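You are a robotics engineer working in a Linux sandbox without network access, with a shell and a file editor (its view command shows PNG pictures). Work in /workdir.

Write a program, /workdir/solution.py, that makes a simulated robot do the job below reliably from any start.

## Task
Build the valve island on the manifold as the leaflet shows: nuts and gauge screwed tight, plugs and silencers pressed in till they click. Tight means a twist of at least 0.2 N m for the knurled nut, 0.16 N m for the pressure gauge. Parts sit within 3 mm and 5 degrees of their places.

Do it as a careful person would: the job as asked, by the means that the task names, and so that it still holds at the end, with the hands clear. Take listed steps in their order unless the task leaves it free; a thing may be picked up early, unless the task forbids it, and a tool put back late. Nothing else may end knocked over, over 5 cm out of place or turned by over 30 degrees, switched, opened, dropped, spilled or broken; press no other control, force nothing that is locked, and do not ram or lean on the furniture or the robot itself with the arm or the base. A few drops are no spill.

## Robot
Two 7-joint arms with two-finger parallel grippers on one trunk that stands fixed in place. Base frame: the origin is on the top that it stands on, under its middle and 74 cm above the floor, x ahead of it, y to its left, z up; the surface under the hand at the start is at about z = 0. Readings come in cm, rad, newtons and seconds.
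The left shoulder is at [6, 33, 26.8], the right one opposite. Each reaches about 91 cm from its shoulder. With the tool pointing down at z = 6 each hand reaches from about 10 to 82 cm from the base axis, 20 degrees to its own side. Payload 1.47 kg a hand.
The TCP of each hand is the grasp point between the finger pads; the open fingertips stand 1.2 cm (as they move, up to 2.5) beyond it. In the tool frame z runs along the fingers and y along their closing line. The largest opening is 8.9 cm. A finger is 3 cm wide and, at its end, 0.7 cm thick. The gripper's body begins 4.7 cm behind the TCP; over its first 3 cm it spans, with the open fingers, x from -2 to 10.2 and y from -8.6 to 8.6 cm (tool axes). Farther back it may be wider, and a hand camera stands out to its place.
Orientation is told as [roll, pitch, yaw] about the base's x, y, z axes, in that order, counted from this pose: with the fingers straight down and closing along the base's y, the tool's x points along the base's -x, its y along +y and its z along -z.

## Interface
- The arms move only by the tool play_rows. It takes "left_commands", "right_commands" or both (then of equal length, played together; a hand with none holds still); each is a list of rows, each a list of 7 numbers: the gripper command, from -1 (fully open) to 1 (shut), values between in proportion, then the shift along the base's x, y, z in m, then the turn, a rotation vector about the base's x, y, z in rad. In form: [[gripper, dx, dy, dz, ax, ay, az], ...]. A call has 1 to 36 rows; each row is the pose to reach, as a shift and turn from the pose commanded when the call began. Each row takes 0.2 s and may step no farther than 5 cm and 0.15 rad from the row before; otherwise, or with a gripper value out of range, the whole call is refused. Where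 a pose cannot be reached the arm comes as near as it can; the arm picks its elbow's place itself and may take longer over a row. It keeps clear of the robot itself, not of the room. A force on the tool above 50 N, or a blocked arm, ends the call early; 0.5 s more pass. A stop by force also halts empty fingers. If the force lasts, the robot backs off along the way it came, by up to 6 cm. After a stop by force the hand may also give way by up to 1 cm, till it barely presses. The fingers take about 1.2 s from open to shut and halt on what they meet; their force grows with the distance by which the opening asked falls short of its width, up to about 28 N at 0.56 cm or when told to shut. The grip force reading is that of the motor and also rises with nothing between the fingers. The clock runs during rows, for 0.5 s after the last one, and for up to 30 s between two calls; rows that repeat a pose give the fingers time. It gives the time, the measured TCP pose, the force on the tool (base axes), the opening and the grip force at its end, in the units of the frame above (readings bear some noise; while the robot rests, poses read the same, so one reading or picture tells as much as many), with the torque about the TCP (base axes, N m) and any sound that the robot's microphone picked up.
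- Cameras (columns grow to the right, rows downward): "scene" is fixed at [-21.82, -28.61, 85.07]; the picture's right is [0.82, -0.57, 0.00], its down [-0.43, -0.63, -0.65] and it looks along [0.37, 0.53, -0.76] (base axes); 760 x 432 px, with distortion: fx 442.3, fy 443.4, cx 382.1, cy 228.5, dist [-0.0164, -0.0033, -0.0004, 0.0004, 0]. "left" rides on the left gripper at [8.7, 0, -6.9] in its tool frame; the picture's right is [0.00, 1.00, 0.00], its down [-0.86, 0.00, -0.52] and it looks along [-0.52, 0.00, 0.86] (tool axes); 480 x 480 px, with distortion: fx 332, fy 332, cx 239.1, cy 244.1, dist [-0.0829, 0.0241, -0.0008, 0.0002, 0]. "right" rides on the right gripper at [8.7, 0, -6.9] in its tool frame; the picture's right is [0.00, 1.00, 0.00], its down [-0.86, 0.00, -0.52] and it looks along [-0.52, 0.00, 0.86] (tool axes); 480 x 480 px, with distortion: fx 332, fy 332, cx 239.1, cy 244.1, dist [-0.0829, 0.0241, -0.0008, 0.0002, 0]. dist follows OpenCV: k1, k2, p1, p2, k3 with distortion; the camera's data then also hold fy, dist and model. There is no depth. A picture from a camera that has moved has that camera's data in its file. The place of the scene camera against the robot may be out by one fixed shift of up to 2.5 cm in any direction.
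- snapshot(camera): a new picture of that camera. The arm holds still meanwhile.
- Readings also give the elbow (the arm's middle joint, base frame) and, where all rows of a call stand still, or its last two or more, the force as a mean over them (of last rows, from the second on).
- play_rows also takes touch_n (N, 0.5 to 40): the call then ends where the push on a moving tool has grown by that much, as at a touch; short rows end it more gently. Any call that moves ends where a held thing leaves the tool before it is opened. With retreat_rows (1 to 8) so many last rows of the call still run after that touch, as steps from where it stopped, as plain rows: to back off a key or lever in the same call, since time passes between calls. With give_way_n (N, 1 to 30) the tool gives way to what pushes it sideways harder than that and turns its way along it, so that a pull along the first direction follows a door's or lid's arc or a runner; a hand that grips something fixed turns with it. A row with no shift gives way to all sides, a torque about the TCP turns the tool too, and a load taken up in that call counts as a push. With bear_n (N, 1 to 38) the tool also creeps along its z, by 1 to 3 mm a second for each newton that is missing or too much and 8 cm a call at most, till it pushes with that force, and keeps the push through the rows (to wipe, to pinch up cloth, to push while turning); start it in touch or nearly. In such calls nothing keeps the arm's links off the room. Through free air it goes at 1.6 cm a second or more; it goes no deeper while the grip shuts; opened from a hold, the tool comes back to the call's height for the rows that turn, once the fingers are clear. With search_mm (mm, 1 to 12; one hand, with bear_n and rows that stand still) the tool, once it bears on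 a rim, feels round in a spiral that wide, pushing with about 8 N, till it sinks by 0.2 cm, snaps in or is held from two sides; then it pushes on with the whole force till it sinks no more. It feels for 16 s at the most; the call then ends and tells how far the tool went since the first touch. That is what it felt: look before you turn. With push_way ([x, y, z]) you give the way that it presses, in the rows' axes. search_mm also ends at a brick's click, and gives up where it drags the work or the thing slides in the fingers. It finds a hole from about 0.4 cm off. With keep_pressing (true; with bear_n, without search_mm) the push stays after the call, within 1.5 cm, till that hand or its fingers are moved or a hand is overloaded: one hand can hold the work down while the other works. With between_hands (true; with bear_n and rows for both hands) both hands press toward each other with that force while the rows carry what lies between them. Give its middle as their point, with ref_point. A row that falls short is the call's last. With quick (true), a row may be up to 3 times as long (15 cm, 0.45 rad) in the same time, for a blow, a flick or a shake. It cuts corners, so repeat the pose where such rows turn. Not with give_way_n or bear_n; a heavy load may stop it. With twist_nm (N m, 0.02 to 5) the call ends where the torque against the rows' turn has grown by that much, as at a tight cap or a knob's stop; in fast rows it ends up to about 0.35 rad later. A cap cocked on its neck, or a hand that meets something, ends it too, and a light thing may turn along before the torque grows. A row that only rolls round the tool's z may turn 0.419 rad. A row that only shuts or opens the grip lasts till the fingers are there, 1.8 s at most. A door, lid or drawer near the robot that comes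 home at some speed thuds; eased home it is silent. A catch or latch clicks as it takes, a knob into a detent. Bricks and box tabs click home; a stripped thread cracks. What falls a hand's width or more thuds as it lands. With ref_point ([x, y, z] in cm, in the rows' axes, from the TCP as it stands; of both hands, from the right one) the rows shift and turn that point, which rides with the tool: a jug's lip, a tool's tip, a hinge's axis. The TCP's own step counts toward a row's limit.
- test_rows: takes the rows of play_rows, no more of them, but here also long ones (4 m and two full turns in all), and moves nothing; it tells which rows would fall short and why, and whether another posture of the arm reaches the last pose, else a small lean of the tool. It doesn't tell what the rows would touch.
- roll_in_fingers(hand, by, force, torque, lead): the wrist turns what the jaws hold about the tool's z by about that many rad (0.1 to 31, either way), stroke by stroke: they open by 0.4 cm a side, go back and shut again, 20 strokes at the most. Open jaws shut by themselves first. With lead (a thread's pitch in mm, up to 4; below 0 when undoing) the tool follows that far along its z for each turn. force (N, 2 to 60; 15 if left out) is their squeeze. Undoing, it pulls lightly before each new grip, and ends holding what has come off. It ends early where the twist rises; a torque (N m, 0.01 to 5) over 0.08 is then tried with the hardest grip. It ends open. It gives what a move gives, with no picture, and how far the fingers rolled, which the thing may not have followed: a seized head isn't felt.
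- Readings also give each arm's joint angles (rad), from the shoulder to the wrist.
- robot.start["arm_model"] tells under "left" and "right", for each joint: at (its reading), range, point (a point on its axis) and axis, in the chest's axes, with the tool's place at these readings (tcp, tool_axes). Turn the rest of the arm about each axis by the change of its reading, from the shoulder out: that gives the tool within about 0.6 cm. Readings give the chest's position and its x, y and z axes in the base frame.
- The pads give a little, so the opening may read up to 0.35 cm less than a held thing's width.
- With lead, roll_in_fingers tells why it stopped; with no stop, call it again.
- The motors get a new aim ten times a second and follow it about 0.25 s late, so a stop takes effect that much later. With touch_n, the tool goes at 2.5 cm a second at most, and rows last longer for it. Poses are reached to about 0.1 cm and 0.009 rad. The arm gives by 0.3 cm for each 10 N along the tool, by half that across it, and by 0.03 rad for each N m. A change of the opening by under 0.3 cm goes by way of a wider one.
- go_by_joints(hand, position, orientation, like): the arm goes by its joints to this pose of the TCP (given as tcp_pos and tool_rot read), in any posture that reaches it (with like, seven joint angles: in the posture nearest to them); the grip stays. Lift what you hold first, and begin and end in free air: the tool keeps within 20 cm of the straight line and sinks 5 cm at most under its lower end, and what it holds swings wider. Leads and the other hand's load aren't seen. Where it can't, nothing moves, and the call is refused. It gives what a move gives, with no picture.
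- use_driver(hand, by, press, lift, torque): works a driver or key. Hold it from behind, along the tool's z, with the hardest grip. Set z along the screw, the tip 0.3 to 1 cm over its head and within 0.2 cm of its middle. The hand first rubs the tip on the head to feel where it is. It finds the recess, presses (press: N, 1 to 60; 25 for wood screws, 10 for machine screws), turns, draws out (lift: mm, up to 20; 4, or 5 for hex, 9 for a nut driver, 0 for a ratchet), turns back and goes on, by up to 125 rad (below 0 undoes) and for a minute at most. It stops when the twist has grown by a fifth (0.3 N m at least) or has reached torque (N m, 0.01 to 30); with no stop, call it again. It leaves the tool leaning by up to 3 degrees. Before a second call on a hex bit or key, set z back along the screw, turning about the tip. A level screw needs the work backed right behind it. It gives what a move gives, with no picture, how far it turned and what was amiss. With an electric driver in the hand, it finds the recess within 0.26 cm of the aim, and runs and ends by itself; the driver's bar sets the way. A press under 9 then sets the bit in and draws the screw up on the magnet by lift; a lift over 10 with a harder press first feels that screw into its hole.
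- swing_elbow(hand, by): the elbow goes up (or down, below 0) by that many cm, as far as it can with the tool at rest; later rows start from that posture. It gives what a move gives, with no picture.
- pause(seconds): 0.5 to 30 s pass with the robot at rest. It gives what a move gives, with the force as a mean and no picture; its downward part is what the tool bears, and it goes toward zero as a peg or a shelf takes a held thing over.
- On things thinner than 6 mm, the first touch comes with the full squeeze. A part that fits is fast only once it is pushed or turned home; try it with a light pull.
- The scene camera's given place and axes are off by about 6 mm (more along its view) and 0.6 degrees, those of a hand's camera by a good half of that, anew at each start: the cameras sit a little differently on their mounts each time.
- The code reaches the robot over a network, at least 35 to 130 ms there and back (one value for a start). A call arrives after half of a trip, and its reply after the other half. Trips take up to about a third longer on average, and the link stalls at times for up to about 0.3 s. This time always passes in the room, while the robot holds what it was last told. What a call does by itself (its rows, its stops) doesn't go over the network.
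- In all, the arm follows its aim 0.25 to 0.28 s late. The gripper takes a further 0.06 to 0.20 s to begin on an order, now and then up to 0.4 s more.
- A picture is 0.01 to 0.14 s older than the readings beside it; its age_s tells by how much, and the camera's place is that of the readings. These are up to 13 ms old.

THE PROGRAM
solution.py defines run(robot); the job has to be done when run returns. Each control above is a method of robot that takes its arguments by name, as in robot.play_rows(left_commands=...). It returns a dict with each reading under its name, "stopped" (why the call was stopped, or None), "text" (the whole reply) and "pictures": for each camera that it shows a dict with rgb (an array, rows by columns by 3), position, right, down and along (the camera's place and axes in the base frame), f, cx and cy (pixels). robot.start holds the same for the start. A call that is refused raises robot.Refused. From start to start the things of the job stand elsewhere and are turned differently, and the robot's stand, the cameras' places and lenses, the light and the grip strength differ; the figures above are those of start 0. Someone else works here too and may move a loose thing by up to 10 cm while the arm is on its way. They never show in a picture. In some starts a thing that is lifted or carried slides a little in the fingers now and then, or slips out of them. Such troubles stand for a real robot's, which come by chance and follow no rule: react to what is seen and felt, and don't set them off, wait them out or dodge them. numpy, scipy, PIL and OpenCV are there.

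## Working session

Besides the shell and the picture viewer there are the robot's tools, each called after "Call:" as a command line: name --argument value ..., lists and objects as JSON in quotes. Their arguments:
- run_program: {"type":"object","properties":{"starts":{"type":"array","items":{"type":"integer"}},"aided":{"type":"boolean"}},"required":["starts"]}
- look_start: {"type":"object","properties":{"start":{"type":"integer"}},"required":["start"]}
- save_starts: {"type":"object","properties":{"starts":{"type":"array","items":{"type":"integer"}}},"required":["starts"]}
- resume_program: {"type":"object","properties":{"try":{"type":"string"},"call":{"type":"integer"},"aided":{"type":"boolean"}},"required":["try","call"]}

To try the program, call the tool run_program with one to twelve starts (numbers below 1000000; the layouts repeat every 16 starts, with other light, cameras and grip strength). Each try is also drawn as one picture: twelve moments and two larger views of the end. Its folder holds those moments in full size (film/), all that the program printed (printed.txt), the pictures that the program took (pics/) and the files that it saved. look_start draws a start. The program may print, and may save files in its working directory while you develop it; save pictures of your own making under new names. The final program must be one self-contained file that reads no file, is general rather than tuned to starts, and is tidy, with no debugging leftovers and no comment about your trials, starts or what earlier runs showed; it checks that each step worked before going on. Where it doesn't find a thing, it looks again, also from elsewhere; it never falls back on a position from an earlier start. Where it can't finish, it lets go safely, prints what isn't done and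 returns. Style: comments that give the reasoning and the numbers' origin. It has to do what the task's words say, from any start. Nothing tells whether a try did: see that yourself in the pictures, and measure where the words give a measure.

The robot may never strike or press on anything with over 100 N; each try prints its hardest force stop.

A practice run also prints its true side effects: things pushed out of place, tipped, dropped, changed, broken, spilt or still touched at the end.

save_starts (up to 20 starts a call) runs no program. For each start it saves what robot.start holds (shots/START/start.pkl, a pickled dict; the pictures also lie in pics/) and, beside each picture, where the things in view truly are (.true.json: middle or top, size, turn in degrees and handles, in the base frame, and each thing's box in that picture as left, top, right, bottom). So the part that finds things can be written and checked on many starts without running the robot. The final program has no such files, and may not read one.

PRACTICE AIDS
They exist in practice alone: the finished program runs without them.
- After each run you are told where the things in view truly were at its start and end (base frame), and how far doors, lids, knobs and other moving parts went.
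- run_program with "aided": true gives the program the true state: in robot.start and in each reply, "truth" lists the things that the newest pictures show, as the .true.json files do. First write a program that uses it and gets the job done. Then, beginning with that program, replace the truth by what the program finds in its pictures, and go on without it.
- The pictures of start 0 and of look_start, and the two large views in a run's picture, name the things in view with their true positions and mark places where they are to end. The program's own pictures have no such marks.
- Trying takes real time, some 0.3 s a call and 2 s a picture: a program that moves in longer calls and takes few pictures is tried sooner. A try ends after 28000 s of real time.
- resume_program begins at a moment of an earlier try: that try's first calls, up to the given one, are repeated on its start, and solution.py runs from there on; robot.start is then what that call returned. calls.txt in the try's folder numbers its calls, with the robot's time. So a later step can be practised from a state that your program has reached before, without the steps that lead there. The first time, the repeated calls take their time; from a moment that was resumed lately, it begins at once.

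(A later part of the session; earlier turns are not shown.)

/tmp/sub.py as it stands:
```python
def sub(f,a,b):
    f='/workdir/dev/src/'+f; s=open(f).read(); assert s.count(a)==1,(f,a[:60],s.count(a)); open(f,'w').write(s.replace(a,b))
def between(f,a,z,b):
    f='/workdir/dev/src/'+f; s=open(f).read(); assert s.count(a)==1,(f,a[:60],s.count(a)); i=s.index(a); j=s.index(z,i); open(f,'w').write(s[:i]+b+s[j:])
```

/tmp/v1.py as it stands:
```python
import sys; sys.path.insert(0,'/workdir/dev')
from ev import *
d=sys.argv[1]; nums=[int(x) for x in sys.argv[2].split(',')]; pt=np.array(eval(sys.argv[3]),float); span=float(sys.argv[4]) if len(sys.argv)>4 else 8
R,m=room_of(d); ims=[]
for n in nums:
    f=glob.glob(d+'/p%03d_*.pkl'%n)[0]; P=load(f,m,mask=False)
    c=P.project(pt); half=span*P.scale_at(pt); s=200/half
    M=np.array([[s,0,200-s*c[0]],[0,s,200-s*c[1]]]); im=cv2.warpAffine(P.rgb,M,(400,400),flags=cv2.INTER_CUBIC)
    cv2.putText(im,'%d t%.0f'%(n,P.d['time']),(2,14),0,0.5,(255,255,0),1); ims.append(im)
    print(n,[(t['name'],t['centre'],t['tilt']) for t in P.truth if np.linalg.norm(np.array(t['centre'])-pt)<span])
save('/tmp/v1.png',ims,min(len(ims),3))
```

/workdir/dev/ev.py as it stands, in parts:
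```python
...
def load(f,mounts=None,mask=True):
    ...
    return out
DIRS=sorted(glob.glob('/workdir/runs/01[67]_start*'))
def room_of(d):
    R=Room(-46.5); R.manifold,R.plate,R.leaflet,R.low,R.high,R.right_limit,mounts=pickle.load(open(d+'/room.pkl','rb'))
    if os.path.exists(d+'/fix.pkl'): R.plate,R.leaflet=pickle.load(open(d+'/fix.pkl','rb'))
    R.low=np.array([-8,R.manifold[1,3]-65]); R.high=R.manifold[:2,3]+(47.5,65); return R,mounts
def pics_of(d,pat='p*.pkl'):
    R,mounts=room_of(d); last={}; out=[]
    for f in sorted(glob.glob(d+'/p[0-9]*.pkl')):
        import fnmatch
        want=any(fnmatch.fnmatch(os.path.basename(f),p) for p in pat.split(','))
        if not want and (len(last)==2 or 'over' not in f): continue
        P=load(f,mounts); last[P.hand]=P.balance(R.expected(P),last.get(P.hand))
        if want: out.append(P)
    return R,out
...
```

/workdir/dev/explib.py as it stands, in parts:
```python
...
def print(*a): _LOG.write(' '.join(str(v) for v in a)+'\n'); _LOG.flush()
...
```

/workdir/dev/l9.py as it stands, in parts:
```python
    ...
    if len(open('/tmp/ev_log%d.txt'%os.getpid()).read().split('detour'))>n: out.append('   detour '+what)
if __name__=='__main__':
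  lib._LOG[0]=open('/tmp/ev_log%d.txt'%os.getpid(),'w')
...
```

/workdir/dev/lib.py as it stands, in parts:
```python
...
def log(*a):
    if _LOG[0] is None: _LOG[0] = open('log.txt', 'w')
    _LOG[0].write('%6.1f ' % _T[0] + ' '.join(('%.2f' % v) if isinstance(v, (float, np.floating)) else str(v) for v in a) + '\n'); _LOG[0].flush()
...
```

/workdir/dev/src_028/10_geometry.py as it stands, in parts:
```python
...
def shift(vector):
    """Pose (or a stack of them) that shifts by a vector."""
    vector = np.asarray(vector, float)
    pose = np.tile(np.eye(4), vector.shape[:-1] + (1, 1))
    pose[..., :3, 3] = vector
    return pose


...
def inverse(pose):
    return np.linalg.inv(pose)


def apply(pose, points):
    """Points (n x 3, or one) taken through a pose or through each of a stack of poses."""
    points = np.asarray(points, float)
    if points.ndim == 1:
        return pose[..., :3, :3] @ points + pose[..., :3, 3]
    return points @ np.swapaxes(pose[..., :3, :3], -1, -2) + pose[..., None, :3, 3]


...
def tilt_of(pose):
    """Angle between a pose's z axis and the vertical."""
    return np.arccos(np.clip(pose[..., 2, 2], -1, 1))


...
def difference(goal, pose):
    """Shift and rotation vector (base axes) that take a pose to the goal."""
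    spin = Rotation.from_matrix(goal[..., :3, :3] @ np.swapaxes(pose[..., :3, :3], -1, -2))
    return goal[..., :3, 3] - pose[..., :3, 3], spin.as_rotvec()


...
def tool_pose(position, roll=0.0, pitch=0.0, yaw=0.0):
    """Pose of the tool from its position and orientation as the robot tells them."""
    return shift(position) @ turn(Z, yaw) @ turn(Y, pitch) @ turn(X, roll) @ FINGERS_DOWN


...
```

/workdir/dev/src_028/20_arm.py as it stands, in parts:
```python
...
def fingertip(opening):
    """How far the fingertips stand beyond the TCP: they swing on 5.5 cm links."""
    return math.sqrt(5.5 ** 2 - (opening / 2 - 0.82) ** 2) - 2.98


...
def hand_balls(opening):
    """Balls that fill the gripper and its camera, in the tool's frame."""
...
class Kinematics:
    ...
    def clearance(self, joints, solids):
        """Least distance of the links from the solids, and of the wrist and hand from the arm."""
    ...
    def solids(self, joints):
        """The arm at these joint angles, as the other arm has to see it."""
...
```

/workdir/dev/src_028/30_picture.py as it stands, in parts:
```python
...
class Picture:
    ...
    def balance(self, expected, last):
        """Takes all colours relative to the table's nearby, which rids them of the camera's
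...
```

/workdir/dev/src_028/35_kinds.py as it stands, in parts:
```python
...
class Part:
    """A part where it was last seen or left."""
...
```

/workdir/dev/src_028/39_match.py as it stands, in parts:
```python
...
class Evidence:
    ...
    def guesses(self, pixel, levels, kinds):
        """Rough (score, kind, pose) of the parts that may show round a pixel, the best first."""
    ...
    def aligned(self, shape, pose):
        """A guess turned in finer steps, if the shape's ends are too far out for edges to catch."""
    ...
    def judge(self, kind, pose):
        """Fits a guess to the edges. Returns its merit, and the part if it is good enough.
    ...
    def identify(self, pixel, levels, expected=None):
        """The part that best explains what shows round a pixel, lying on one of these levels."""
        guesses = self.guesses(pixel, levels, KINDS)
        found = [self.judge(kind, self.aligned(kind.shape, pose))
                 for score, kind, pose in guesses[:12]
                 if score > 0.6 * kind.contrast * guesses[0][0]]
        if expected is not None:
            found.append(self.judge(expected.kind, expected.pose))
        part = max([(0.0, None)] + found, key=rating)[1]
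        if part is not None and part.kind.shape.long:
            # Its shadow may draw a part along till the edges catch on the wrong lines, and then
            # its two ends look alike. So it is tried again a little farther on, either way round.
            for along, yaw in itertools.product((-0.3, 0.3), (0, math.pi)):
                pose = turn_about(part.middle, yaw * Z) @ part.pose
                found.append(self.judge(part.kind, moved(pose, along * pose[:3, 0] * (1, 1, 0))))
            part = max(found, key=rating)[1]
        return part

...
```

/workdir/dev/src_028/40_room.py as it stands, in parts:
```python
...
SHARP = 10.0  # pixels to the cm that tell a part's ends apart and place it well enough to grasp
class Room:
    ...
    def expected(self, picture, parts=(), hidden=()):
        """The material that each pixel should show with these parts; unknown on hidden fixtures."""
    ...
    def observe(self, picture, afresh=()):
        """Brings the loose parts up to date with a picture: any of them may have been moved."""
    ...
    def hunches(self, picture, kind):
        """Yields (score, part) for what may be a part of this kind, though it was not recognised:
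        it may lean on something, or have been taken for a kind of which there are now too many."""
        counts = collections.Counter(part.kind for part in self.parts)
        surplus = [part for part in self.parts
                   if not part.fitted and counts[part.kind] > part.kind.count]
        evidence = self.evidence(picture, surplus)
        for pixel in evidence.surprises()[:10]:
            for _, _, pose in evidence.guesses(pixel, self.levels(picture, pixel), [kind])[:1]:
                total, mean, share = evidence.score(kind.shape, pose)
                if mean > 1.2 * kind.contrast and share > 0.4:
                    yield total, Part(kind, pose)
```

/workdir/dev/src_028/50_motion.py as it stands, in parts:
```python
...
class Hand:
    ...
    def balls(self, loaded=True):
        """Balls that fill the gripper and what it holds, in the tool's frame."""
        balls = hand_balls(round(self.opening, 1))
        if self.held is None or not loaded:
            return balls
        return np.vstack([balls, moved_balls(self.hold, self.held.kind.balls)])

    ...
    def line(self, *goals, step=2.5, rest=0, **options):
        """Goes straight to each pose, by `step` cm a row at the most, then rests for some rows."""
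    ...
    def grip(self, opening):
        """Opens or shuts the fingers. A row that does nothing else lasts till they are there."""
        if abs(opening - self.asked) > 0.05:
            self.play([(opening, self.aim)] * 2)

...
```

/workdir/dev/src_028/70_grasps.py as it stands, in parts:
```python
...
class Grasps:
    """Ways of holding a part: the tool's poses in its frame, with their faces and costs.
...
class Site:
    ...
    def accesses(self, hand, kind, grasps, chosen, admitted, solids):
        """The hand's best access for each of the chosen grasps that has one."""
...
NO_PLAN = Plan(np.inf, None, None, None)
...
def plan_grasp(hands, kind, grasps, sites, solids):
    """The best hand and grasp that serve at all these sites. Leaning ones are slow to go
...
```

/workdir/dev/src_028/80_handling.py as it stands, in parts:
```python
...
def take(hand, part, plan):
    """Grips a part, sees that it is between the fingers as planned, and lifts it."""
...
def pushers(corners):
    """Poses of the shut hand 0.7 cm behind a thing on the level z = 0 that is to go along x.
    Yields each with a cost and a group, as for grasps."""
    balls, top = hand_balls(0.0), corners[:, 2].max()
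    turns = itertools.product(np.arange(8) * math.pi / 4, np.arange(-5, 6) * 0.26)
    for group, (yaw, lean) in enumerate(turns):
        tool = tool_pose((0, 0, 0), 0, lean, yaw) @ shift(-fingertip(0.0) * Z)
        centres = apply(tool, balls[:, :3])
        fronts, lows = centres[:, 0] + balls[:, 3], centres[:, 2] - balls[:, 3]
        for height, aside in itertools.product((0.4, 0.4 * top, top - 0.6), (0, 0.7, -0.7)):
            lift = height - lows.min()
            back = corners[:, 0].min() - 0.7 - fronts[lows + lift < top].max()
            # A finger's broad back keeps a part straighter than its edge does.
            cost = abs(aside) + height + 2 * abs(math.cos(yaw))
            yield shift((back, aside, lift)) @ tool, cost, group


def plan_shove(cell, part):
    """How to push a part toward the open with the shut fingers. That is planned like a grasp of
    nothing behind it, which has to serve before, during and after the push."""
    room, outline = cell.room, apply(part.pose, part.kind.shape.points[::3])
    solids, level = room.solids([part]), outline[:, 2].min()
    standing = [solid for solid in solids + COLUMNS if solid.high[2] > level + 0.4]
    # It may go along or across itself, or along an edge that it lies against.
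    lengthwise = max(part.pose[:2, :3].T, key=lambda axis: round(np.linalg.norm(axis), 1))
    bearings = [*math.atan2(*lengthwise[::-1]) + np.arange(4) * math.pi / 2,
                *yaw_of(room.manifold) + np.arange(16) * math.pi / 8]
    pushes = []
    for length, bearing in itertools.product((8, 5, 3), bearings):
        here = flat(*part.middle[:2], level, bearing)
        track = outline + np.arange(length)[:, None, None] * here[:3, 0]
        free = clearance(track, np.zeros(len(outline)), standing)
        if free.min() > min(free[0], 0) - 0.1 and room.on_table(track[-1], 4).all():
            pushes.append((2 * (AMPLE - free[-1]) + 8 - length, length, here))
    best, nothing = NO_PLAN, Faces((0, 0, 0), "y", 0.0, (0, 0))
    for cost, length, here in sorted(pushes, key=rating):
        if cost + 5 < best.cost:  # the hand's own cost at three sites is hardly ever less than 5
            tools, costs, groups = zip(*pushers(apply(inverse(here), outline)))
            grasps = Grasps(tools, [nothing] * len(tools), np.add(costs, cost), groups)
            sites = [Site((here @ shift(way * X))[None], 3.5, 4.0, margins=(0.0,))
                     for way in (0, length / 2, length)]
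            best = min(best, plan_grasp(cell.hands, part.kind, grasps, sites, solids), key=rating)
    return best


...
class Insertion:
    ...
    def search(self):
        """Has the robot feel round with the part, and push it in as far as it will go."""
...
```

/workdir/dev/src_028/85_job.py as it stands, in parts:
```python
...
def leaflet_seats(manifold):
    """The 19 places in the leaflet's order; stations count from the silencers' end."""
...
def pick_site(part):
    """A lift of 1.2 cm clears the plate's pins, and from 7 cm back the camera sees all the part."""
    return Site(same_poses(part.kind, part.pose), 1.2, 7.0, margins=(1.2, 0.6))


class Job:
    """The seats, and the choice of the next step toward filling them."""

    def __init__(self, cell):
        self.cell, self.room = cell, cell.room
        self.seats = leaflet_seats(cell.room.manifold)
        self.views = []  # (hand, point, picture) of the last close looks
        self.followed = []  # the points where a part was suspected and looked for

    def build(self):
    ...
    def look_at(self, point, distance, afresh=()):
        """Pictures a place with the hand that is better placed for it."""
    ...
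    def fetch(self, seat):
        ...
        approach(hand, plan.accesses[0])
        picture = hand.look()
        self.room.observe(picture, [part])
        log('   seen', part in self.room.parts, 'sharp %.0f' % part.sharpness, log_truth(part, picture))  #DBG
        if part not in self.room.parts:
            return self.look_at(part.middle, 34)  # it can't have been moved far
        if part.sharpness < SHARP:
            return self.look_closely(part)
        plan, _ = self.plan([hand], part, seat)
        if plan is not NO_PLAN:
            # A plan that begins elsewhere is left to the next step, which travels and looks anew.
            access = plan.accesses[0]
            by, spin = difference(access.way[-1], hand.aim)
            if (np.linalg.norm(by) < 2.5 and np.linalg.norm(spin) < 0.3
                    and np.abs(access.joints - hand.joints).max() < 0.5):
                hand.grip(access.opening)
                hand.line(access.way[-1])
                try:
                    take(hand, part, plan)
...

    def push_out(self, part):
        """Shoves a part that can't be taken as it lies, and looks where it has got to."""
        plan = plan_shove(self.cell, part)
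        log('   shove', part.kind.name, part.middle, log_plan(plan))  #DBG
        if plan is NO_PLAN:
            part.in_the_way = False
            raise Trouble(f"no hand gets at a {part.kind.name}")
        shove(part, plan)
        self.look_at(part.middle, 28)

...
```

```bash
cd /workdir; export OMP_NUM_THREADS=1 OPENBLAS_NUM_THREADS=1; sed -n 1,75p dev/src/20_arm.py; cat > /tmp/e1.py <<'E'
import sys; sys.path.insert(0,'/tmp')
from sub import *
between('85_job.py','''        plan, _ = self.plan([hand], part, seat)
        if plan is not NO_PLAN:
            # A plan that begins''','''    def push_out(''','''        # By now the best plan may begin elsewhere, where the part would show a little differently
        # again. So the grasp that the hand has come for is kept if it still serves. If it doesn't,
        # the next step travels and looks anew.
        plans = self.plan([hand], part, seat)[0], same_grasp(plan, part, self.room.solids([part]))
        plan = next(filter(begins_here, plans), None)
        if plan is not None:
            hand.grip(plan.accesses[0].opening)
            hand.line(plan.accesses[0].way[-1])
            try:
                take(hand, part, plan)
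            except Trouble:
                if part in self.room.parts:  # it may have been moved at the last moment
                    self.look_at(part.middle, 30, [part])
                raise

''')
sub('85_job.py','''class Job:
''','''def same_grasp(plan, part, solids):
    """The plan's grasp for a part that has since been seen better. The gaps that the solids keep
    round them, 0.12 cm or more, make up for a little less clearance."""
    access, site = plan.accesses[0], pick_site(part)
    site.places = min(site.places, key=lambda place: np.linalg.norm(place - access.place))[None]
    grasps = Grasps([inverse(access.place) @ access.way[0]], [plan.faces], [0], [0], leeway=-0.05)
    return plan_grasp([plan.hand], part.kind, grasps, [site], solids)


def begins_here(plan):
    """Whether a plan's hand is only a short, straight step from where the plan begins."""
    if plan is NO_PLAN:
        return False
    hand, access = plan.hand, plan.accesses[0]
    by, spin = difference(access.way[-1], hand.aim)
    return (np.linalg.norm(by) < 2.5 and np.linalg.norm(spin) < 0.3
            and np.abs(access.joints - hand.joints).max() < 0.5)


class Job:
''')
between('80_handling.py','''    balls, top = hand_balls(0.0), corners[:, 2].max()
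''','''def plan_shove(''','''    balls, top = hand_balls(0.0), corners[:, 2].max()
    tips = balls[:, 2] > fingertip(0.0) - 2.5
    turns = itertools.product(np.arange(8) * math.pi / 4, np.arange(-5, 6) * 0.26)
    for group, (yaw, lean) in enumerate(turns):
        tool = tool_pose((0, 0, 0), 0, lean, yaw) @ shift(-fingertip(0.0) * Z)
        centres = apply(tool, balls[:, :3])
        fronts, lows = centres[:, 0] + balls[:, 3], centres[:, 2] - balls[:, 3]
        for height, aside in itertools.product((0.4, 0.4 * top, top - 0.6), (0, 0.7, -0.7)):
            lift = height - lows[tips].min()
            first = np.argmax(np.where(lows + lift < top, fronts, -np.inf))
            if tips[first]:  # or else some other part of the hand would do the pushing
                back = corners[:, 0].min() - 0.7 - fronts[first]
                # A finger's broad back keeps a part straighter than its edge does.
                cost = abs(aside) + height + 2 * abs(math.cos(yaw))
                yield shift((back, aside, lift)) @ tool, cost, group


''')
sub('39_match.py','''        found = [self.judge(kind, self.aligned(kind.shape, pose))
                 for score, kind, pose in guesses[:12]
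                 if score > 0.6 * kind.contrast * guesses[0][0]]
''','''        # Larger kinds score with a part's shadow too, so each kind has its best guesses tried.
        ranks = collections.defaultdict(itertools.count)
        found = [self.judge(kind, self.aligned(kind.shape, pose))
                 for rank, (score, kind, pose) in enumerate(guesses)
                 if (next(ranks[kind]) < 4 or rank < 12)
                 and score > 0.6 * kind.contrast * guesses[0][0]]
''')
sub('40_room.py','''        surplus = [part for part in self.parts
                   if not part.fitted and counts[part.kind] > part.kind.count]
''','''        surplus = [part for part in self.parts if counts[part.kind] > part.kind.count
                   and not part.fitted and part.sharpness < SHARP]
''')
E
python /tmp/e1.py; python dev/build.py lib; python /tmp/v2.py runs/028_start15 74,77,78,85,88 '(32.7,-33.8,1.3)' | grep -E "nut|->|==" | cut -c1-200
```

```text
# --------------------------------------------------------------------------------------
# The robot's shape and kinematics. Sizes not given with the task are measured off pictures.
# --------------------------------------------------------------------------------------
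FULL_OPENING = 8.9

# Capsules round the right arm's links with all joints at 0, from the arm's foot:
# (joints before the link, one end, other end, radius). The left arm is its mirror image.
LINKS = (
    (0, (0, 0, 0), (0, 0, 15), 5.2), (1, (0, 0, 15), (0, 0, 26.7), 5.0),
    (2, (0, 0, 26.7), (0, 7.5, 26.7), 5.0), (2, (0, 7.5, 26.7), (0, 7.5, 38), 5.0),
    (2, (0, 7.5, 38), (0, 0, 38), 5.0), (2, (0, 0, 38), (0, 0, 45), 4.8),
    (3, (0, 0, 45), (0, 0, 50), 4.6), (3, (0, 0, 50), (5.25, 0, 56), 4.6),
    (4, (5.25, 0, 56), (5.25, -7.5, 56), 4.6), (4, (5.25, -7.5, 56), (-2.5, -7.5, 63), 4.6),
    (4, (-2.5, -7.5, 63), (-2.5, 0, 63), 4.6), (4, (-2.5, 0, 63), (-2.5, 0, 74), 4.6),
    (5, (-2.5, 0, 74), (-2.5, -6, 82), 3.8), (5, (-2.5, -6, 82), (-2.5, -6, 90.3), 3.8),
    (6, (-2.5, -6, 90.3), (-2.5, 2, 90.3), 4.5), (6, (-2.5, 1, 90.3), (-10.1, 0, 90), 4.5),
    (6, (-10.1, 0, 88.5), (-10.1, 0, 97), 4.5), (7, (-10.1, 0, 97), (-10.1, 0, 102), 4.2),
)
ROBOT_GAP = 1.2  # the robot itself stops about 1 cm short of its own body

# Foot, neck, bracket and pole of the mast between the arms, and the arms' foot plates and cables.
FIXED_BODY = [
    Solid.between((-5, -5, 0), (5, 5, 4), 0.9, cylinder=True),
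    Solid.between((-3.6, -3.6, 4), (3.6, 3.6, 8.5), 0.9, cylinder=True),
    Solid.between((-11, -2.8, 8.4), (7.4, 2.8, 10.7), 0.5),
    Solid.capsule((-0.3, 0, 10.6), (-21, 0, 80), 1.7 + ROBOT_GAP),
] + [solid for y in (-33, 33) for solid in (
    Solid.between((-0.4, y - 6.4, 0), (12.4, y + 6.4, 1.0), 0.6, cylinder=True),
    Solid.between((-5, y - 3, 0), (2, y + 3, 5), ROBOT_GAP))]
# The arms' columns stay where they are, whatever the joints do.
COLUMNS = [Solid(shift((x, y, top / 2)), (radius, radius, top / 2), 1.05, cylinder=True)
           for x, radius, top in ((7.7, 5.9, 8.1), (7.1, 4.8, 26.7)) for y in (-33, 33)]
# What the robot itself keeps a hand away from, as though its fingers stood wide open.
GUARDED = COLUMNS + FIXED_BODY[:2]

MAST_BALLS = np.vstack([
    balls_along((0, 0, 1), (0, 0, 3), 5.0), balls_along((0, 0, 4), (0, 0, 8), 3.8),
    balls_along((-10, 0, 9.5), (5, 0, 9.5), 3.3), balls_along((-0.3, 0, 10.6), (-21, 0, 80), 2.4)])
FOOT_BALLS = np.array([(6 + 4.6 * math.cos(a), y + 4.6 * math.sin(a), 0.5, 2.0)
                       for a in np.arange(16) * math.pi / 8 for y in (-33, 33)]
                      + [(x, y, 3, 3.0) for x in (-3, 0) for y in (-33, 33)])


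def fingertip(opening):
    """How far the fingertips stand beyond the TCP: they swing on 5.5 cm links."""
    return math.sqrt(5.5 ** 2 - (opening / 2 - 0.82) ** 2) - 2.98


@functools.lru_cache(maxsize=None)
def hand_balls(opening):
    """Balls that fill the gripper and its camera, in the tool's frame."""
    tip, pad = fingertip(opening), opening / 2
    hinge = (0, min(pad + 4.4, 7.9), tip - 7.1)
    finger = np.vstack([
        balls_along((-1.15, pad + 0.35, tip - 0.35), (1.15, pad + 0.35, tip - 0.35), 0.38),
        *(balls_along((x, pad + 0.35, tip - 0.8), (x, pad + 0.35, tip - 3.6), 0.42)
          for x in (-1.15, 1.15)),
        balls_along((0, pad + 0.7, tip - 1.5), (0, pad + 0.9, tip - 4.2), 0.85),
        balls_along((0, pad + 1.6, tip - 4.9), hinge, 0.85),
        balls_along(hinge, (0, 4, -8.5), 1.0),
        [(0, 2.6, -7.4, 2.7), (0, 1.5, -10.5, 3.8), (0, 1.5, -14, 3.8), (-4, 1, -9.9, 2.0)]])
    middle = [(0, 0, -7.4, 2.7), (8.9, 0, -8.2, 2.2), (6, 0, -10.3, 1.5), (0, 5, -16.5, 1.6)]
    return np.vstack([finger, finger * (1, -1, 1, 1), middle])


# A few large balls round the same gripper do for keeping it off the robot's own arms.
HAND_HULL = np.array([(0, 0, -1, 3.5), (0, 4.5, -5.5, 3.2), (0, -4.5, -5.5, 3.2), (0, 0, -10, 5.4),
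                      (8.9, 0, -8.2, 3.2)])

# Ways of holding the arm, in order of preference: (third joint, wrist turned over). With the
# third joint at 0 the arm lies in one upright plane, which takes the least room.
POSTURES = ((0.0, False), (0.6, False), (-0.6, False), (0.5, True), (-0.5, True),
            (1.0, False), (-1.0, False), (1.0, True), (-1.0, True))


/workdir/dev/lib.py 2978 lines
== runs/028_start15/p074_look.pkl
   0.0       guess nut [ 31.64 -33.81   0.  ] yaw 0.1 tilt 0.0 total 6.17 mean 2.37 share 0.52 sup 0.30 merit 1200.94
   0.0       guess nut [ 32.23 -35.1    1.32] yaw 107.6 tilt 90.0 total 5.80 mean 2.53 share 0.61 sup 0.34 merit 1475.55
   0.0       guess nut [ 31.46 -33.93   1.6 ] yaw 178.5 tilt 180.0 total 6.57 mean 2.27 share 0.57 sup 0.29 merit 1233.44
   0.0       guess nut [ 32.33 -33.03   1.32] yaw -112.8 tilt 90.0 total 5.40 mean 2.66 share 0.62 sup 0.33 merit 1247.80
-> None
== runs/028_start15/p077_look.pkl
   0.0       guess nut [ 33.36 -33.54   1.32] yaw -156.2 tilt 90.0 total 11.62 mean 2.34 share 1.00 sup 0.67 merit 7794.04
   0.0       guess nut [ 32.32 -34.81   1.32] yaw 84.1 tilt 90.0 total 8.00 mean 1.82 share 1.00 sup 0.27 merit 2556.07
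   0.0       guess nut [ 31.87 -34.66   1.32] yaw 54.5 tilt 90.0 total 8.86 mean 1.81 share 1.00 sup 0.21 merit 1985.55
   0.0       guess nut [ 32.31 -33.94   0.  ] yaw 0.4 tilt 0.0 total 1.27 mean 1.10 share 1.00 sup 0.36 merit 1557.58
-> ('nut', array([ 32.63, -33.86,   1.32]), True)
== runs/028_start15/p078_look.pkl
   0.0       guess nut [ 31.42 -33.93   0.  ] yaw -1.4 tilt 0.0 total 6.53 mean 2.73 share 0.47 sup 0.29 merit 1273.57
   0.0       guess nut [ 33.45 -33.53   1.32] yaw -156.6 tilt 90.0 total 10.12 mean 1.63 share 1.00 sup 0.65 merit 4664.98
   0.0       guess nut [ 32.26 -35.07   1.32] yaw 106.9 tilt 90.0 total 6.51 mean 2.59 share 0.70 sup 0.37 merit 1780.90
   0.0       guess nut [ 32.33 -33.08   1.32] yaw -107.4 tilt 90.0 total 7.34 mean 2.87 share 0.73 sup 0.38 merit 1666.14
-> ('nut', array([ 32.71, -33.85,   1.32]), True)
== runs/028_start15/p085_look.pkl
   0.0       guess nut [ 31.61 -34.44   0.  ] yaw -3.0 tilt 0.0 total 5.60 mean 2.31 share 0.61 sup 0.30 merit 1205.27
   0.0       guess nut [ 33.25 -34.14   1.32] yaw -169.7 tilt 90.0 total 11.25 mean 2.07 share 0.98 sup 0.67 merit 4861.49
   0.0       guess nut [ 31.73 -35.56   0.79] yaw 87.0 tilt 57.3 total 6.31 mean 2.40 share 0.67 sup 0.52 merit 2643.18
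   0.0       guess nut [ 32.47 -35.23   0.79] yaw 139.2 tilt 57.3 total 7.59 mean 2.35 share 0.75 sup 0.37 merit 1954.73
-> ('nut', array([ 32.46, -34.28,   1.32]), True)
== runs/028_start15/p088_look.pkl
   0.0       guess nut [ 31.55 -34.34   0.  ] yaw 6.3 tilt 0.0 total 5.90 mean 2.51 share 0.49 sup 0.20 merit 1331.47
   0.0       guess nut [ 31.58 -34.24   1.6 ] yaw -179.3 tilt 180.0 total 4.93 mean 1.81 share 0.63 sup 0.34 merit 2825.37
   0.0       guess nut [ 31.79 -35.51   1.32] yaw 98.0 tilt 90.0 total 5.57 mean 3.02 share 0.50 sup 0.22 merit 1434.84
   0.0       guess nut [ 33.18 -34.13   1.32] yaw -167.3 tilt 90.0 total 10.58 mean 1.81 share 0.83 sup 0.59 merit 8087.31
-> ('nut', array([ 32.4 , -34.31,   1.32]), True)
```

```bash
cd /workdir; export OMP_NUM_THREADS=1 OPENBLAS_NUM_THREADS=1; cat > /tmp/r1.py <<'E'
# observe() from scratch on saved pictures; result pickled for comparison between builds
import sys; sys.path.insert(0,'/workdir/dev')
import importlib.util
if len(sys.argv)>3:
    sp=importlib.util.spec_from_file_location('lib',sys.argv[3]); m=importlib.util.module_from_spec(sp); sys.modules['lib']=m; sp.loader.exec_module(m)
from ev import *
from multiprocessing import Pool
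import re
def work(d):
    cv2.setNumThreads(1); R,mounts=room_of(d); seats=leaflet_seats(R.manifold); out=[]
    L=open(d+'/log.txt').read().split('\n'); at={}; k=-1; gave=set()
    for l in L:
        if ' SEAT ' in l: k=[s.name for s in seats].index(l.split(' SEAT ')[1])
        if 'GAVEUP' in l: gave.add(k)
        m=re.search(r'picture (\d+) ',l)
        if m: at[int(m.group(1))]=[i for i in range(max(k,0)) if i not in gave and not (i>3 and i<16 and any(g<8 and g%4==i%4 for g in gave))]
    last={}; seen=[]
    for f in sorted(glob.glob(d+'/p[0-9]*.pkl')):
        n=int(os.path.basename(f)[1:4])
        if not ('look' in f or (len(last)<2 and 'over' in f) or ('over' in f and 'hover' not in f and n%3==0)): continue
        P=load(f,mounts); R.parts=[]
        for i in at.get(n,[]):
            p=Part(seats[i].kind,seats[i].pose,20); p.fitted=True; R.parts.append(p)
        last[P.hand]=P.balance(R.expected(P,R.parts),last.get(P.hand)); t=time.time(); R.observe(P)
        out.append((f,[(p.kind.name,p.middle,math.degrees(tilt_of(p.pose)),p.sharpness) for p in R.parts if not p.fitted],P.truth,time.time()-t))
    return out
if __name__=='__main__':
    D=sorted(sum([glob.glob('/workdir/runs/'+a) for a in sys.argv[2].split(',')],[]))
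    res=sum(Pool(2).map(work,D,1),[]); pickle.dump(res,open(sys.argv[1],'wb')); print(len(res),'pictures, %.2f s each'%np.mean([r[3] for r in res]))
E
cat > /tmp/r2.py <<'E'
import pickle,sys,numpy as np,collections
np.set_printoptions(precision=1,suppress=True)
A,B=(pickle.load(open(f,'rb')) for f in sys.argv[1:3])
def verdict(p,T):
    t=[t for t in T if np.linalg.norm(np.array(t['centre'])-p[1])<1.8 and any(w in t['name'] for w in('valve','coil','nut','plug','silencer','gauge'))]
    if not t: return 'unlisted' if len(T)>=16 else 'FALSE'
    t=min(t,key=lambda t:np.linalg.norm(np.array(t['centre'])-p[1]))
    if not all(w in t['name'] for w in p[0].split()): return 'KIND(%s)'%t['name'].split()[-1]
    return 'ok' if abs(t['tilt']-p[2])<10 and np.linalg.norm(np.array(t['centre'])-p[1])<0.8 else 'pose'
C=[collections.Counter(),collections.Counter()]; D=collections.Counter()
for a,b in zip(A,B):
    for i,(x,y) in enumerate(((a,b),(b,a))):
        for p in x[1]:
            v=verdict(p,x[2]); C[i][v.split('(')[0]]+=1
            if not any(q[0]==p[0] and np.linalg.norm(q[1]-p[1])<0.5 and abs(q[2]-p[2])<5 for q in y[1]):
                D[('old','new')[i],p[0],v]+=1
                if len(sys.argv)>3 and v!='ok': print(('old','new')[i],x[0].split('runs/')[1],p[0],p[1],'t%.0f s%.0f'%p[2:],v)
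print(C); print(sorted(D.items()))
E
time python /tmp/r1.py /tmp/r_new.pkl '028_*'
```

```text
301 pictures, 1.70 s each
real	4m36.283s
user	8m53.599s
sys	0m3.114s
```

```bash
cd /workdir; export OMP_NUM_THREADS=1 OPENBLAS_NUM_THREADS=1; time python /tmp/r1.py /tmp/r_old.pkl '028_*' /tmp/lib_old.py; python /tmp/r2.py /tmp/r_old.pkl /tmp/r_new.pkl v
```

```text
301 pictures, 1.59 s each
old 028_start15/p077_look.pkl silencer [ 32.5 -34.6   2.2] t0 s7 KIND(nut)
old 028_start15/p086_look.pkl plug [ 32.2 -33.3   1.8] t43 s5 KIND(nut)
new 028_start15/p087_look.pkl silencer [ 32.3 -34.7   2.2] t0 s6 KIND(nut)
new 028_start15/p114_over.pkl silencer [ 32.3 -34.    2.2] t0 s3 KIND(nut)
new 028_start15/p114_over.pkl silencer [ 33.4 -31.3   2.2] t0 s5 KIND(nut)
old 028_start15/p172_look.pkl plug [ 32.1 -32.9   1.6] t0 s4 KIND(nut)
[Counter({'ok': 748, 'unlisted': 219, 'pose': 38, 'KIND': 12}), Counter({'ok': 762, 'unlisted': 219, 'pose': 38, 'KIND': 12})]
[(('new', 'nut', 'ok'), 15), (('new', 'silencer', 'KIND(nut)'), 3), (('old', 'plug', 'KIND(nut)'), 2), (('old', 'plug', 'ok'), 1), (('old', 'silencer', 'KIND(nut)'), 1)]
real	4m21.181s
user	8m29.176s
sys	0m2.932s
```

```bash
cd /workdir; export OMP_NUM_THREADS=1 OPENBLAS_NUM_THREADS=1; python - <<'E'
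import pickle,numpy as np,collections
np.set_printoptions(precision=1,suppress=True)
exec(open('/tmp/r2.py').read().split('A,B=')[0]); src=open('/tmp/r2.py').read(); exec(src[src.index('def verdict'):src.index('C=[')])
B=pickle.load(open('/tmp/r_new.pkl','rb')); miss=collections.Counter()
for f,ps,T,_ in B:
    for p in ps:
        v=verdict(p,T)
        if v not in('ok','unlisted'):
            t=min(T,key=lambda t:np.linalg.norm(np.array(t['centre'])-p[1])); print(f.split('runs/028_')[1],p[0],p[1],'t%.0f s%.0f'%p[2:],v,t['centre'],t['tilt'])
E
time python /tmp/mc.py /tmp/mc_0.pkl STUCK,shove
```

```text
start11/p002_over.pkl plug [ 23.6 -57.4   3.6] t0 s7 KIND(nut) [24.4, -57.1, 2.8] 0
start11/p098_look.pkl plug [ 17.3 -48.7   1.6] t0 s10 pose [16.9, -49.7, 1.6] 0
start12/p098_look.pkl silencer [ 37.9 -25.7   2.2] t0 s7 KIND(nut) [37.9, -25.5, 1.2] 90
start15/p074_look.pkl plug [ 40.2 -32.    1.6] t180 s12 pose [40.4, -32.2, 1.6] 0
start15/p075_look.pkl silencer [ 32.6 -33.7   2.2] t0 s9 KIND(nut) [32.7, -33.8, 1.2] 90
start15/p076_look.pkl silencer [ 32.7 -34.4   2.2] t0 s5 KIND(nut) [32.7, -33.8, 1.2] 90
start15/p087_look.pkl silencer [ 32.3 -34.7   2.2] t0 s6 KIND(nut) [32.4, -34.3, 1.2] 90
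start15/p096_over.pkl silencer [ 31.8 -34.7   2.2] t0 s5 KIND(nut) [32.4, -34.3, 1.2] 90
start15/p103_look.pkl plug [ 32.9 -31.6   1.6] t0 s1 KIND(nut) [33.2, -31.6, 1.1] 58
start15/p114_over.pkl silencer [ 32.3 -34.    2.2] t0 s3 KIND(nut) [32.4, -34.3, 1.2] 90
start15/p114_over.pkl plug [ 37.1 -25.1   1.6] t0 s2 pose [36.5, -24.9, 1.1] 90
start15/p114_over.pkl silencer [ 33.4 -31.3   2.2] t0 s5 KIND(nut) [33.2, -31.6, 1.1] 58
start15/p117_over.pkl plug [ 32.  -33.1   1.6] t0 s5 KIND(nut) [32.4, -34.3, 1.2] 90
start15/p126_over.pkl plug [ 32.1 -33.3   1.6] t0 s2 KIND(nut) [32.4, -34.3, 1.2] 90
start15/p133_look.pkl nut [ 32.9 -31.5   1.3] t90 s6 pose [33.2, -31.6, 1.1] 58
start15/p144_over.pkl plug [ 37.  -24.6   1.6] t0 s1 pose [36.5, -24.9, 1.1] 90
start15/p147_over.pkl plug [ 36.5 -24.3   1.6] t0 s7 pose [36.5, -24.9, 1.1] 90
start15/p147_over.pkl plug [ 32.8 -32.6   1.6] t180 s3 KIND(nut) [33.2, -31.6, 1.1] 58
start2/p025_look.pkl gold valve [ 16.4 -16.6   1.7] t0 s10 pose [16.0, -16.8, 3.0] 20
start2/p027_look.pkl gold valve [ 16.  -16.8   1.7] t0 s11 pose [16.0, -16.8, 3.0] 20
start2/p031_look.pkl gold valve [ 15.9 -17.2   1.7] t0 s9 pose [16.0, -16.8, 3.0] 20
start2/p038_look.pkl gold valve [ 15.7 -16.8   1.7] t0 s10 pose [16.0, -16.8, 3.0] 20
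start2/p042_look.pkl gold valve [ 15.9 -17.    1.7] t174 s12 pose [16.0, -16.8, 3.0] 20
start2/p045_look.pkl gold valve [ 16.3 -16.9   1.7] t0 s10 pose [16.0, -16.8, 3.0] 20
start2/p045_look.pkl plug [ 41.1 -47.3   1.6] t0 s1 pose [41.9, -48.4, 1.8] 90
start2/p047_look.pkl gold valve [ 16.  -16.5   1.7] t174 s10 pose [16.0, -16.8, 3.0] 20
start2/p049_look.pkl gold valve [ 15.8 -17.1   1.7] t0 s8 pose [16.0, -16.8, 3.0] 20
start2/p052_look.pkl gold valve [ 15.7 -16.9   1.7] t0 s10 pose [16.0, -16.8, 3.0] 20
start2/p057_look.pkl gold valve [ 15.9 -17.2   1.7] t0 s8 pose [16.0, -16.8, 3.0] 20
start2/p062_look.pkl gold valve [ 16.  -16.7   1.7] t0 s13 pose [16.0, -16.8, 3.0] 20
start2/p065_look.pkl gold valve [ 15.6 -17.    1.3] t90 s9 pose [16.0, -16.8, 3.0] 20
start2/p066_look.pkl gold valve [ 15.9 -17.6   1.7] t0 s6 pose [16.0, -16.8, 3.0] 20
start2/p068_look.pkl gold valve [ 15.7 -16.8   1.7] t0 s10 pose [16.0, -16.8, 3.0] 20
start2/p071_look.pkl gold valve [ 16.1 -17.    1.3] t90 s10 pose [16.0, -16.8, 3.0] 20
start2/p072_look.pkl gold valve [ 15.9 -17.6   1.7] t0 s6 pose [16.0, -16.8, 3.0] 20
start2/p074_look.pkl gold valve [ 15.7 -16.8   1.7] t0 s10 pose [16.0, -16.8, 3.0] 20
start2/p077_look.pkl gold valve [ 15.7 -17.1   1.3] t90 s7 pose [16.0, -16.8, 3.0] 20
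start2/p078_look.pkl gold valve [ 15.9 -17.6   1.7] t0 s7 pose [16.0, -16.8, 3.0] 20
start2/p080_look.pkl gold valve [ 15.9 -16.8   1.7] t0 s10 pose [16.0, -16.8, 3.0] 20
start2/p083_look.pkl gold valve [ 15.6 -17.    1.3] t90 s10 pose [16.0, -16.8, 3.0] 20
start2/p084_look.pkl gold valve [ 15.8 -17.2   1.7] t0 s9 pose [16.0, -16.8, 3.0] 20
start2/p088_look.pkl gold valve [ 16.1 -16.8   1.7] t0 s12 pose [16.0, -16.8, 3.0] 20
start2/p091_look.pkl gold valve [ 15.7 -16.8   1.7] t0 s11 pose [16.0, -16.8, 3.0] 20
start2/p094_look.pkl gold valve [ 16.4 -16.8   1.7] t0 s10 pose [16.0, -16.8, 3.0] 20
start2/p098_look.pkl gold valve [ 15.8 -17.1   1.7] t0 s10 pose [16.0, -16.7, 3.0] 20
start2/p101_look.pkl gold valve [ 15.9 -16.6   1.7] t0 s12 pose [16.0, -16.7, 3.0] 20
start2/p163_look.pkl plug [ 42.6 -48.7   1.1] t90 s3 pose [41.9, -48.4, 1.8] 90
start2/p227_look.pkl nut [ 42.2 -31.5   0.8] t0 s4 pose [42.3, -31.7, 0.8] 180
start4/p038_look.pkl coil [20.6 13.3  1.4] t0 s11 pose [20.5, 13.3, 1.4] 180
start4/p047_look.pkl coil [20.5 13.3  1.4] t0 s10 pose [20.5, 13.3, 1.4] 180
[(('STUCK', 0), 3), (('STUCK', 2.8), 8), (('grasp', 0), 10), (('grasp', 2.0), 9), (('shove', 0), 20), (('shove', 2.0), 2), (('shove', 2.8), 5)] max t 10
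34 L2 gold valve lev 2.8 [ 26.1 -18.4   4.5] man [0.1 2.6] tilt 157 gap 0.0 t 3
160 L0 gold valve lev 2.8 [21.1 26.8  4.5] man [0.1 2.8] tilt 174 gap 0.0 t 4
155 L11 gold valve lev 2.8 [ 26.5 -18.9   4.5] man [ 0.5 -2.9] tilt 0 gap 0.0 t 5
440 L8 gold valve lev 2.8 [ 26.8 -19.4   4.5] man [ 0.8 -3.4] tilt 0 gap 0.0 t 5
16 L0 nut lev 0 [27.9 14.7  0.8] man [ 6.9 -9.3] tilt 180 gap 0.0 t 3
92 L12 nut lev 2.8 [ 28.5 -16.8   3.6] man [ 2.5 -5.8] tilt 0 gap 0.0 t 4
137 L9 nut lev 0 [ 12.5 -38.5   0.8] man [ -8.5 -27.5] tilt 0 gap 0.1 t 3
338 L2 nut lev 2.8 [ 27.7 -26.5   3.6] man [ 1.7 -5.4] tilt 0 gap 0.0 t 4
262 L6 plug lev 2.8 [ 24.9 -16.4   4.6] man [-1.1 -5.4] tilt 43 gap 0.1 t 1
463 L15 plug lev 2.8 [ 21.6 -14.9   3.9] man [-4.4  6.1] tilt 90 gap 0.1 t 2
226 L2 silencer lev 0 [ 14.  -30.7   2.2] man [-12.   -9.6] tilt 0 gap 0.0 t 10
real	1m31.985s
user	2m56.591s
sys	0m4.441s
```

```bash
cd /workdir; export OMP_NUM_THREADS=1 OPENBLAS_NUM_THREADS=1; grep -E "DROP|GAVEUP|TROUBLE|hunch|shove|SEAT |gripped|new |gone" runs/028_start2/log.txt | awk '$1>60 && $1<1150' | cut -c1-170; python /tmp/v1.py runs/028_start2 25,38,62 '(16,-16.8,3)' 10 | cut -c1-100
```

```text
  76.0    new blue valve [40.86  2.51  1.7 ]  ] yaw -178.8 tilt 0.0 [3.18 1.   0.94] 6.59
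  76.0    new blue valve [50.62  8.47  1.7 ] .  ] yaw 87.4 tilt 0.0 [3.12 1.   0.86] 6.60
  76.0    new coil [11.76 -5.47  1.38] .  ] yaw 30.1 tilt 0.0 [3.11 1.   0.97] 6.55
  76.0    new coil [ 41.43 -17.71   1.38] .  ] yaw -0.0 tilt 0.0 [3.42 1.   0.71] 6.52
  76.0    new gauge [ 53.15 -51.45   1.94] 0.  ] yaw 1.3 tilt 0.0 [3.25 1.   0.92] 6.54
  76.0    new plug [ 40.89 -39.85   1.59]  ] yaw -171.5 tilt 0.0 [3.01 1.   0.91] 6.51
  76.0    new nut [ 34.69 -49.42   2.8 ] 2.  ] yaw 0.3 tilt 0.0 [1.89 1.   0.65] 6.66
  76.0    new nut [ 28.31 -49.7    2.8 ] 2.  ] yaw 0.1 tilt 0.0 [1.84 1.   0.63] 6.66
  76.0    new nut [ 23.21 -49.98   2.8 ] .  ] yaw -0.1 tilt 0.0 [1.79 1.   0.67] 6.66
  76.0    new silencer [ 44.49 -27.63   2.23] .  ] yaw -0.4 tilt 0.0 [3.36 1.   0.65] 6.61
  76.0    new plug [ 17.68 -68.98   1.59]   ] yaw 173.3 tilt 0.0 [2.7  1.   0.77] 6.52
  76.0    new plug [ 41.91 -48.5    1.73] 2 ] yaw 68.0 tilt 90.0 [3.16 1.   0.72] 6.57
  76.0    new plug [ 13.38 -48.63   1.59]   ] yaw -94.7 tilt 0.0 [2.07 1.   0.69] 6.52
  76.0    new nut [ 27.42 -57.46   2.8 ] 2.  ] yaw 0.3 tilt 0.0 [2.85 1.   0.7 ] 6.69
  76.0    new silencer [ 19.01 -57.47   2.23] .  ] yaw -0.2 tilt 0.0 [3.26 1.   0.73] 6.61
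  76.0    new gold valve [ 4.57 12.51  1.7 ]   ] yaw -85.6 tilt 0.0 [3.38 1.   0.93] 6.59
  76.0    new gold valve [ 10.36 -19.4    1.7 ] .  ] yaw 77.3 tilt 0.0 [3.66 1.   0.83] 6.57
  76.0    new coil [30.18 33.42  1.38] .  ] yaw -2.6 tilt 0.0 [2.51 1.   0.91] 6.52
  76.0    new coil [18.35 24.77  1.38]  ] yaw -136.9 tilt 0.0 [2.24 1.   0.94] 6.53
  76.0 SEAT blue valve of station 1
 122.3    gripped blue valve support 0.79 [-0.09 -0.    0.12] [ 0.   -0.01  0.  ] TRUTH off [-0.03  0.04 -0.1 ] dyaw 0.1 tilt 0.2/0
 128.4 DROP blue valve from [24.58 29.88 11.4 ] at [ 8.15 17.08 21.65]
 130.1 TROUBLE the blue valve has slipped out of the fingers
 131.4    new blue valve [40.22 -6.51  1.7 ]  ] yaw -121.2 tilt 0.0 [3.71 1.   0.93] 12.31
 147.7    gripped blue valve support 0.65 [-0.01  0.01 -0.02] [-0. -0.  0.] TRUTH off [ 0.06 -0.05 -0.1 ] dyaw 0.5 tilt 0.1/0
 172.4 SEAT gold valve of station 2
 193.8    gripped gold valve support 0.82 [ 0.01  0.   -0.  ] [0. 0. 0.] TRUTH off [-0.04 -0.03 -0.1 ] dyaw 0.4 tilt 0.1/0
 200.2 DROP gold valve from [-14.26   7.47  10.65] at [-4.47  8.95 15.77]
 201.8 TROUBLE the gold valve has slipped out of the fingers
 208.4    new gold valve [ 16.41 -16.6    1.7 ]  ] yaw -175.8 tilt 0.0 [3.31 1.   0.54] 9.96
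 273.7    gripped gold valve support 0.75 [ 0.01  0.01 -0.05] [-0. -0. -0.] TRUTH off [-0.05  0.04 -0.1 ] dyaw 0.4 tilt 0.0/0
 301.1 SEAT gold valve of station 3
 312.9 TROUBLE the left arm finds no clear way
 337.9    gone gold valve [ 15.68 -16.43   1.28] -0.81 0.81 None
 352.4    new gold valve [ 15.75 -16.78   1.7 ] 0.  ] yaw 2.2 tilt 0.0 [3.68 1.   0.7 ] 9.89
 410.0    gone gold valve [ 16.26 -16.42   1.28] -0.63 0.79 None
 426.5    new gold valve [ 16.34 -16.89   1.7 ] 0.  ] yaw 0.5 tilt 0.0 [3.48 1.   0.68] 9.91
 477.6    gone gold valve [ 15.67 -16.5    1.28] -0.83 0.82 None
 489.6    new gold valve [ 15.73 -16.86   1.7 ] 0.  ] yaw 0.9 tilt 0.0 [3.69 1.   0.67] 9.87
 591.2 TROUBLE the left arm finds no clear way
 591.2 TROUBLE the left arm finds no clear way
 654.9    gone gold valve [ 15.93 -17.61   1.7 ] 0.40 1.00 None
 660.6    new gold valve [ 15.71 -16.84   1.7 ] 0.  ] yaw 1.7 tilt 0.0 [3.66 1.   0.71] 9.77
 683.2    gone gold valve [ 15.98 -17.62   1.7 ] 0.37 1.00 None
 689.2    new gold valve [ 15.68 -16.8    1.7 ] 0.  ] yaw 2.1 tilt 0.0 [3.69 1.   0.77] 9.76
 714.3    gone gold valve [ 15.94 -17.61   1.7 ] 0.29 1.00 None
 720.2    new gold valve [ 15.9  -16.78   1.7 ] 0.  ] yaw 1.8 tilt 0.0 [3.75 1.   0.65] 9.76
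 802.9    gripped gold valve support 0.24 [-0.    0.03 -0.03] [ 0. -0. -0.] TRUTH off [ 0.06  0.03 -1.3 ] dyaw 0.7 tilt 0.1/19
 811.2 TROUBLE the gold valve is not between the fingers as it should be
 847.4    gone gold valve [ 15.68 -16.6    1.28] -0.93 0.82 None
 863.0    new gold valve [ 16.38 -16.79   1.7 ]  ] yaw -177.6 tilt 0.0 [3.55 1.   0.64] 9.93
 897.7    gripped gold valve support 0.34 [-0.09 -0.04  0.01] [ 0.    0.01 -0.01] TRUTH off [ 0.16  0.14 -1.72] dyaw -179.9 tilt 90.2/20
 913.2 TROUBLE the gold valve is not between the fingers as it should be
 984.7    gripped gold valve support 0.21 [ 0.01  0.04 -0.06] [-0.  0. -0.] TRUTH off [ 0.06  0.03 -1.3 ] dyaw 0.6 tilt 0.2/19
 993.1 TROUBLE the gold valve is not between the fingers as it should be
1005.9    gripped gold valve support 0.56 [ 0.05  0.   -0.03] [-0.    0.01  0.  ] TRUTH off [ 0.04 -0.03 -0.1 ] dyaw -0.0 tilt 0.0/0
1028.1 SEAT blue valve of station 4
1042.6    gripped blue valve support 0.78 [-0.01  0.    0.01] [-0.  0. -0.] TRUTH off [-0.02 -0.01 -0.1 ] dyaw -0.4 tilt 0.1/0
1097.5 SEAT coil of station 1
1130.3    gone coil [11.69 -5.46  1.38] -4.18 1.00 None
1130.3 TROUBLE the fingers shut to 0.0 cm on the coil
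1146.1    gripped coil support 0.79 [ 0.02  0.01 -0.02] [ 0. -0.  0.] TRUTH off [-0.02  0.02 -0.03] dyaw -0.3 tilt 0.0/0
25 [('gold stroke valve', [16.0, -16.8, 3.0], 20)]
38 [('gold stroke valve', [16.0, -16.8, 3.0], 20)]
62 [('gold stroke valve', [16.0, -16.8, 3.0], 20)]
```

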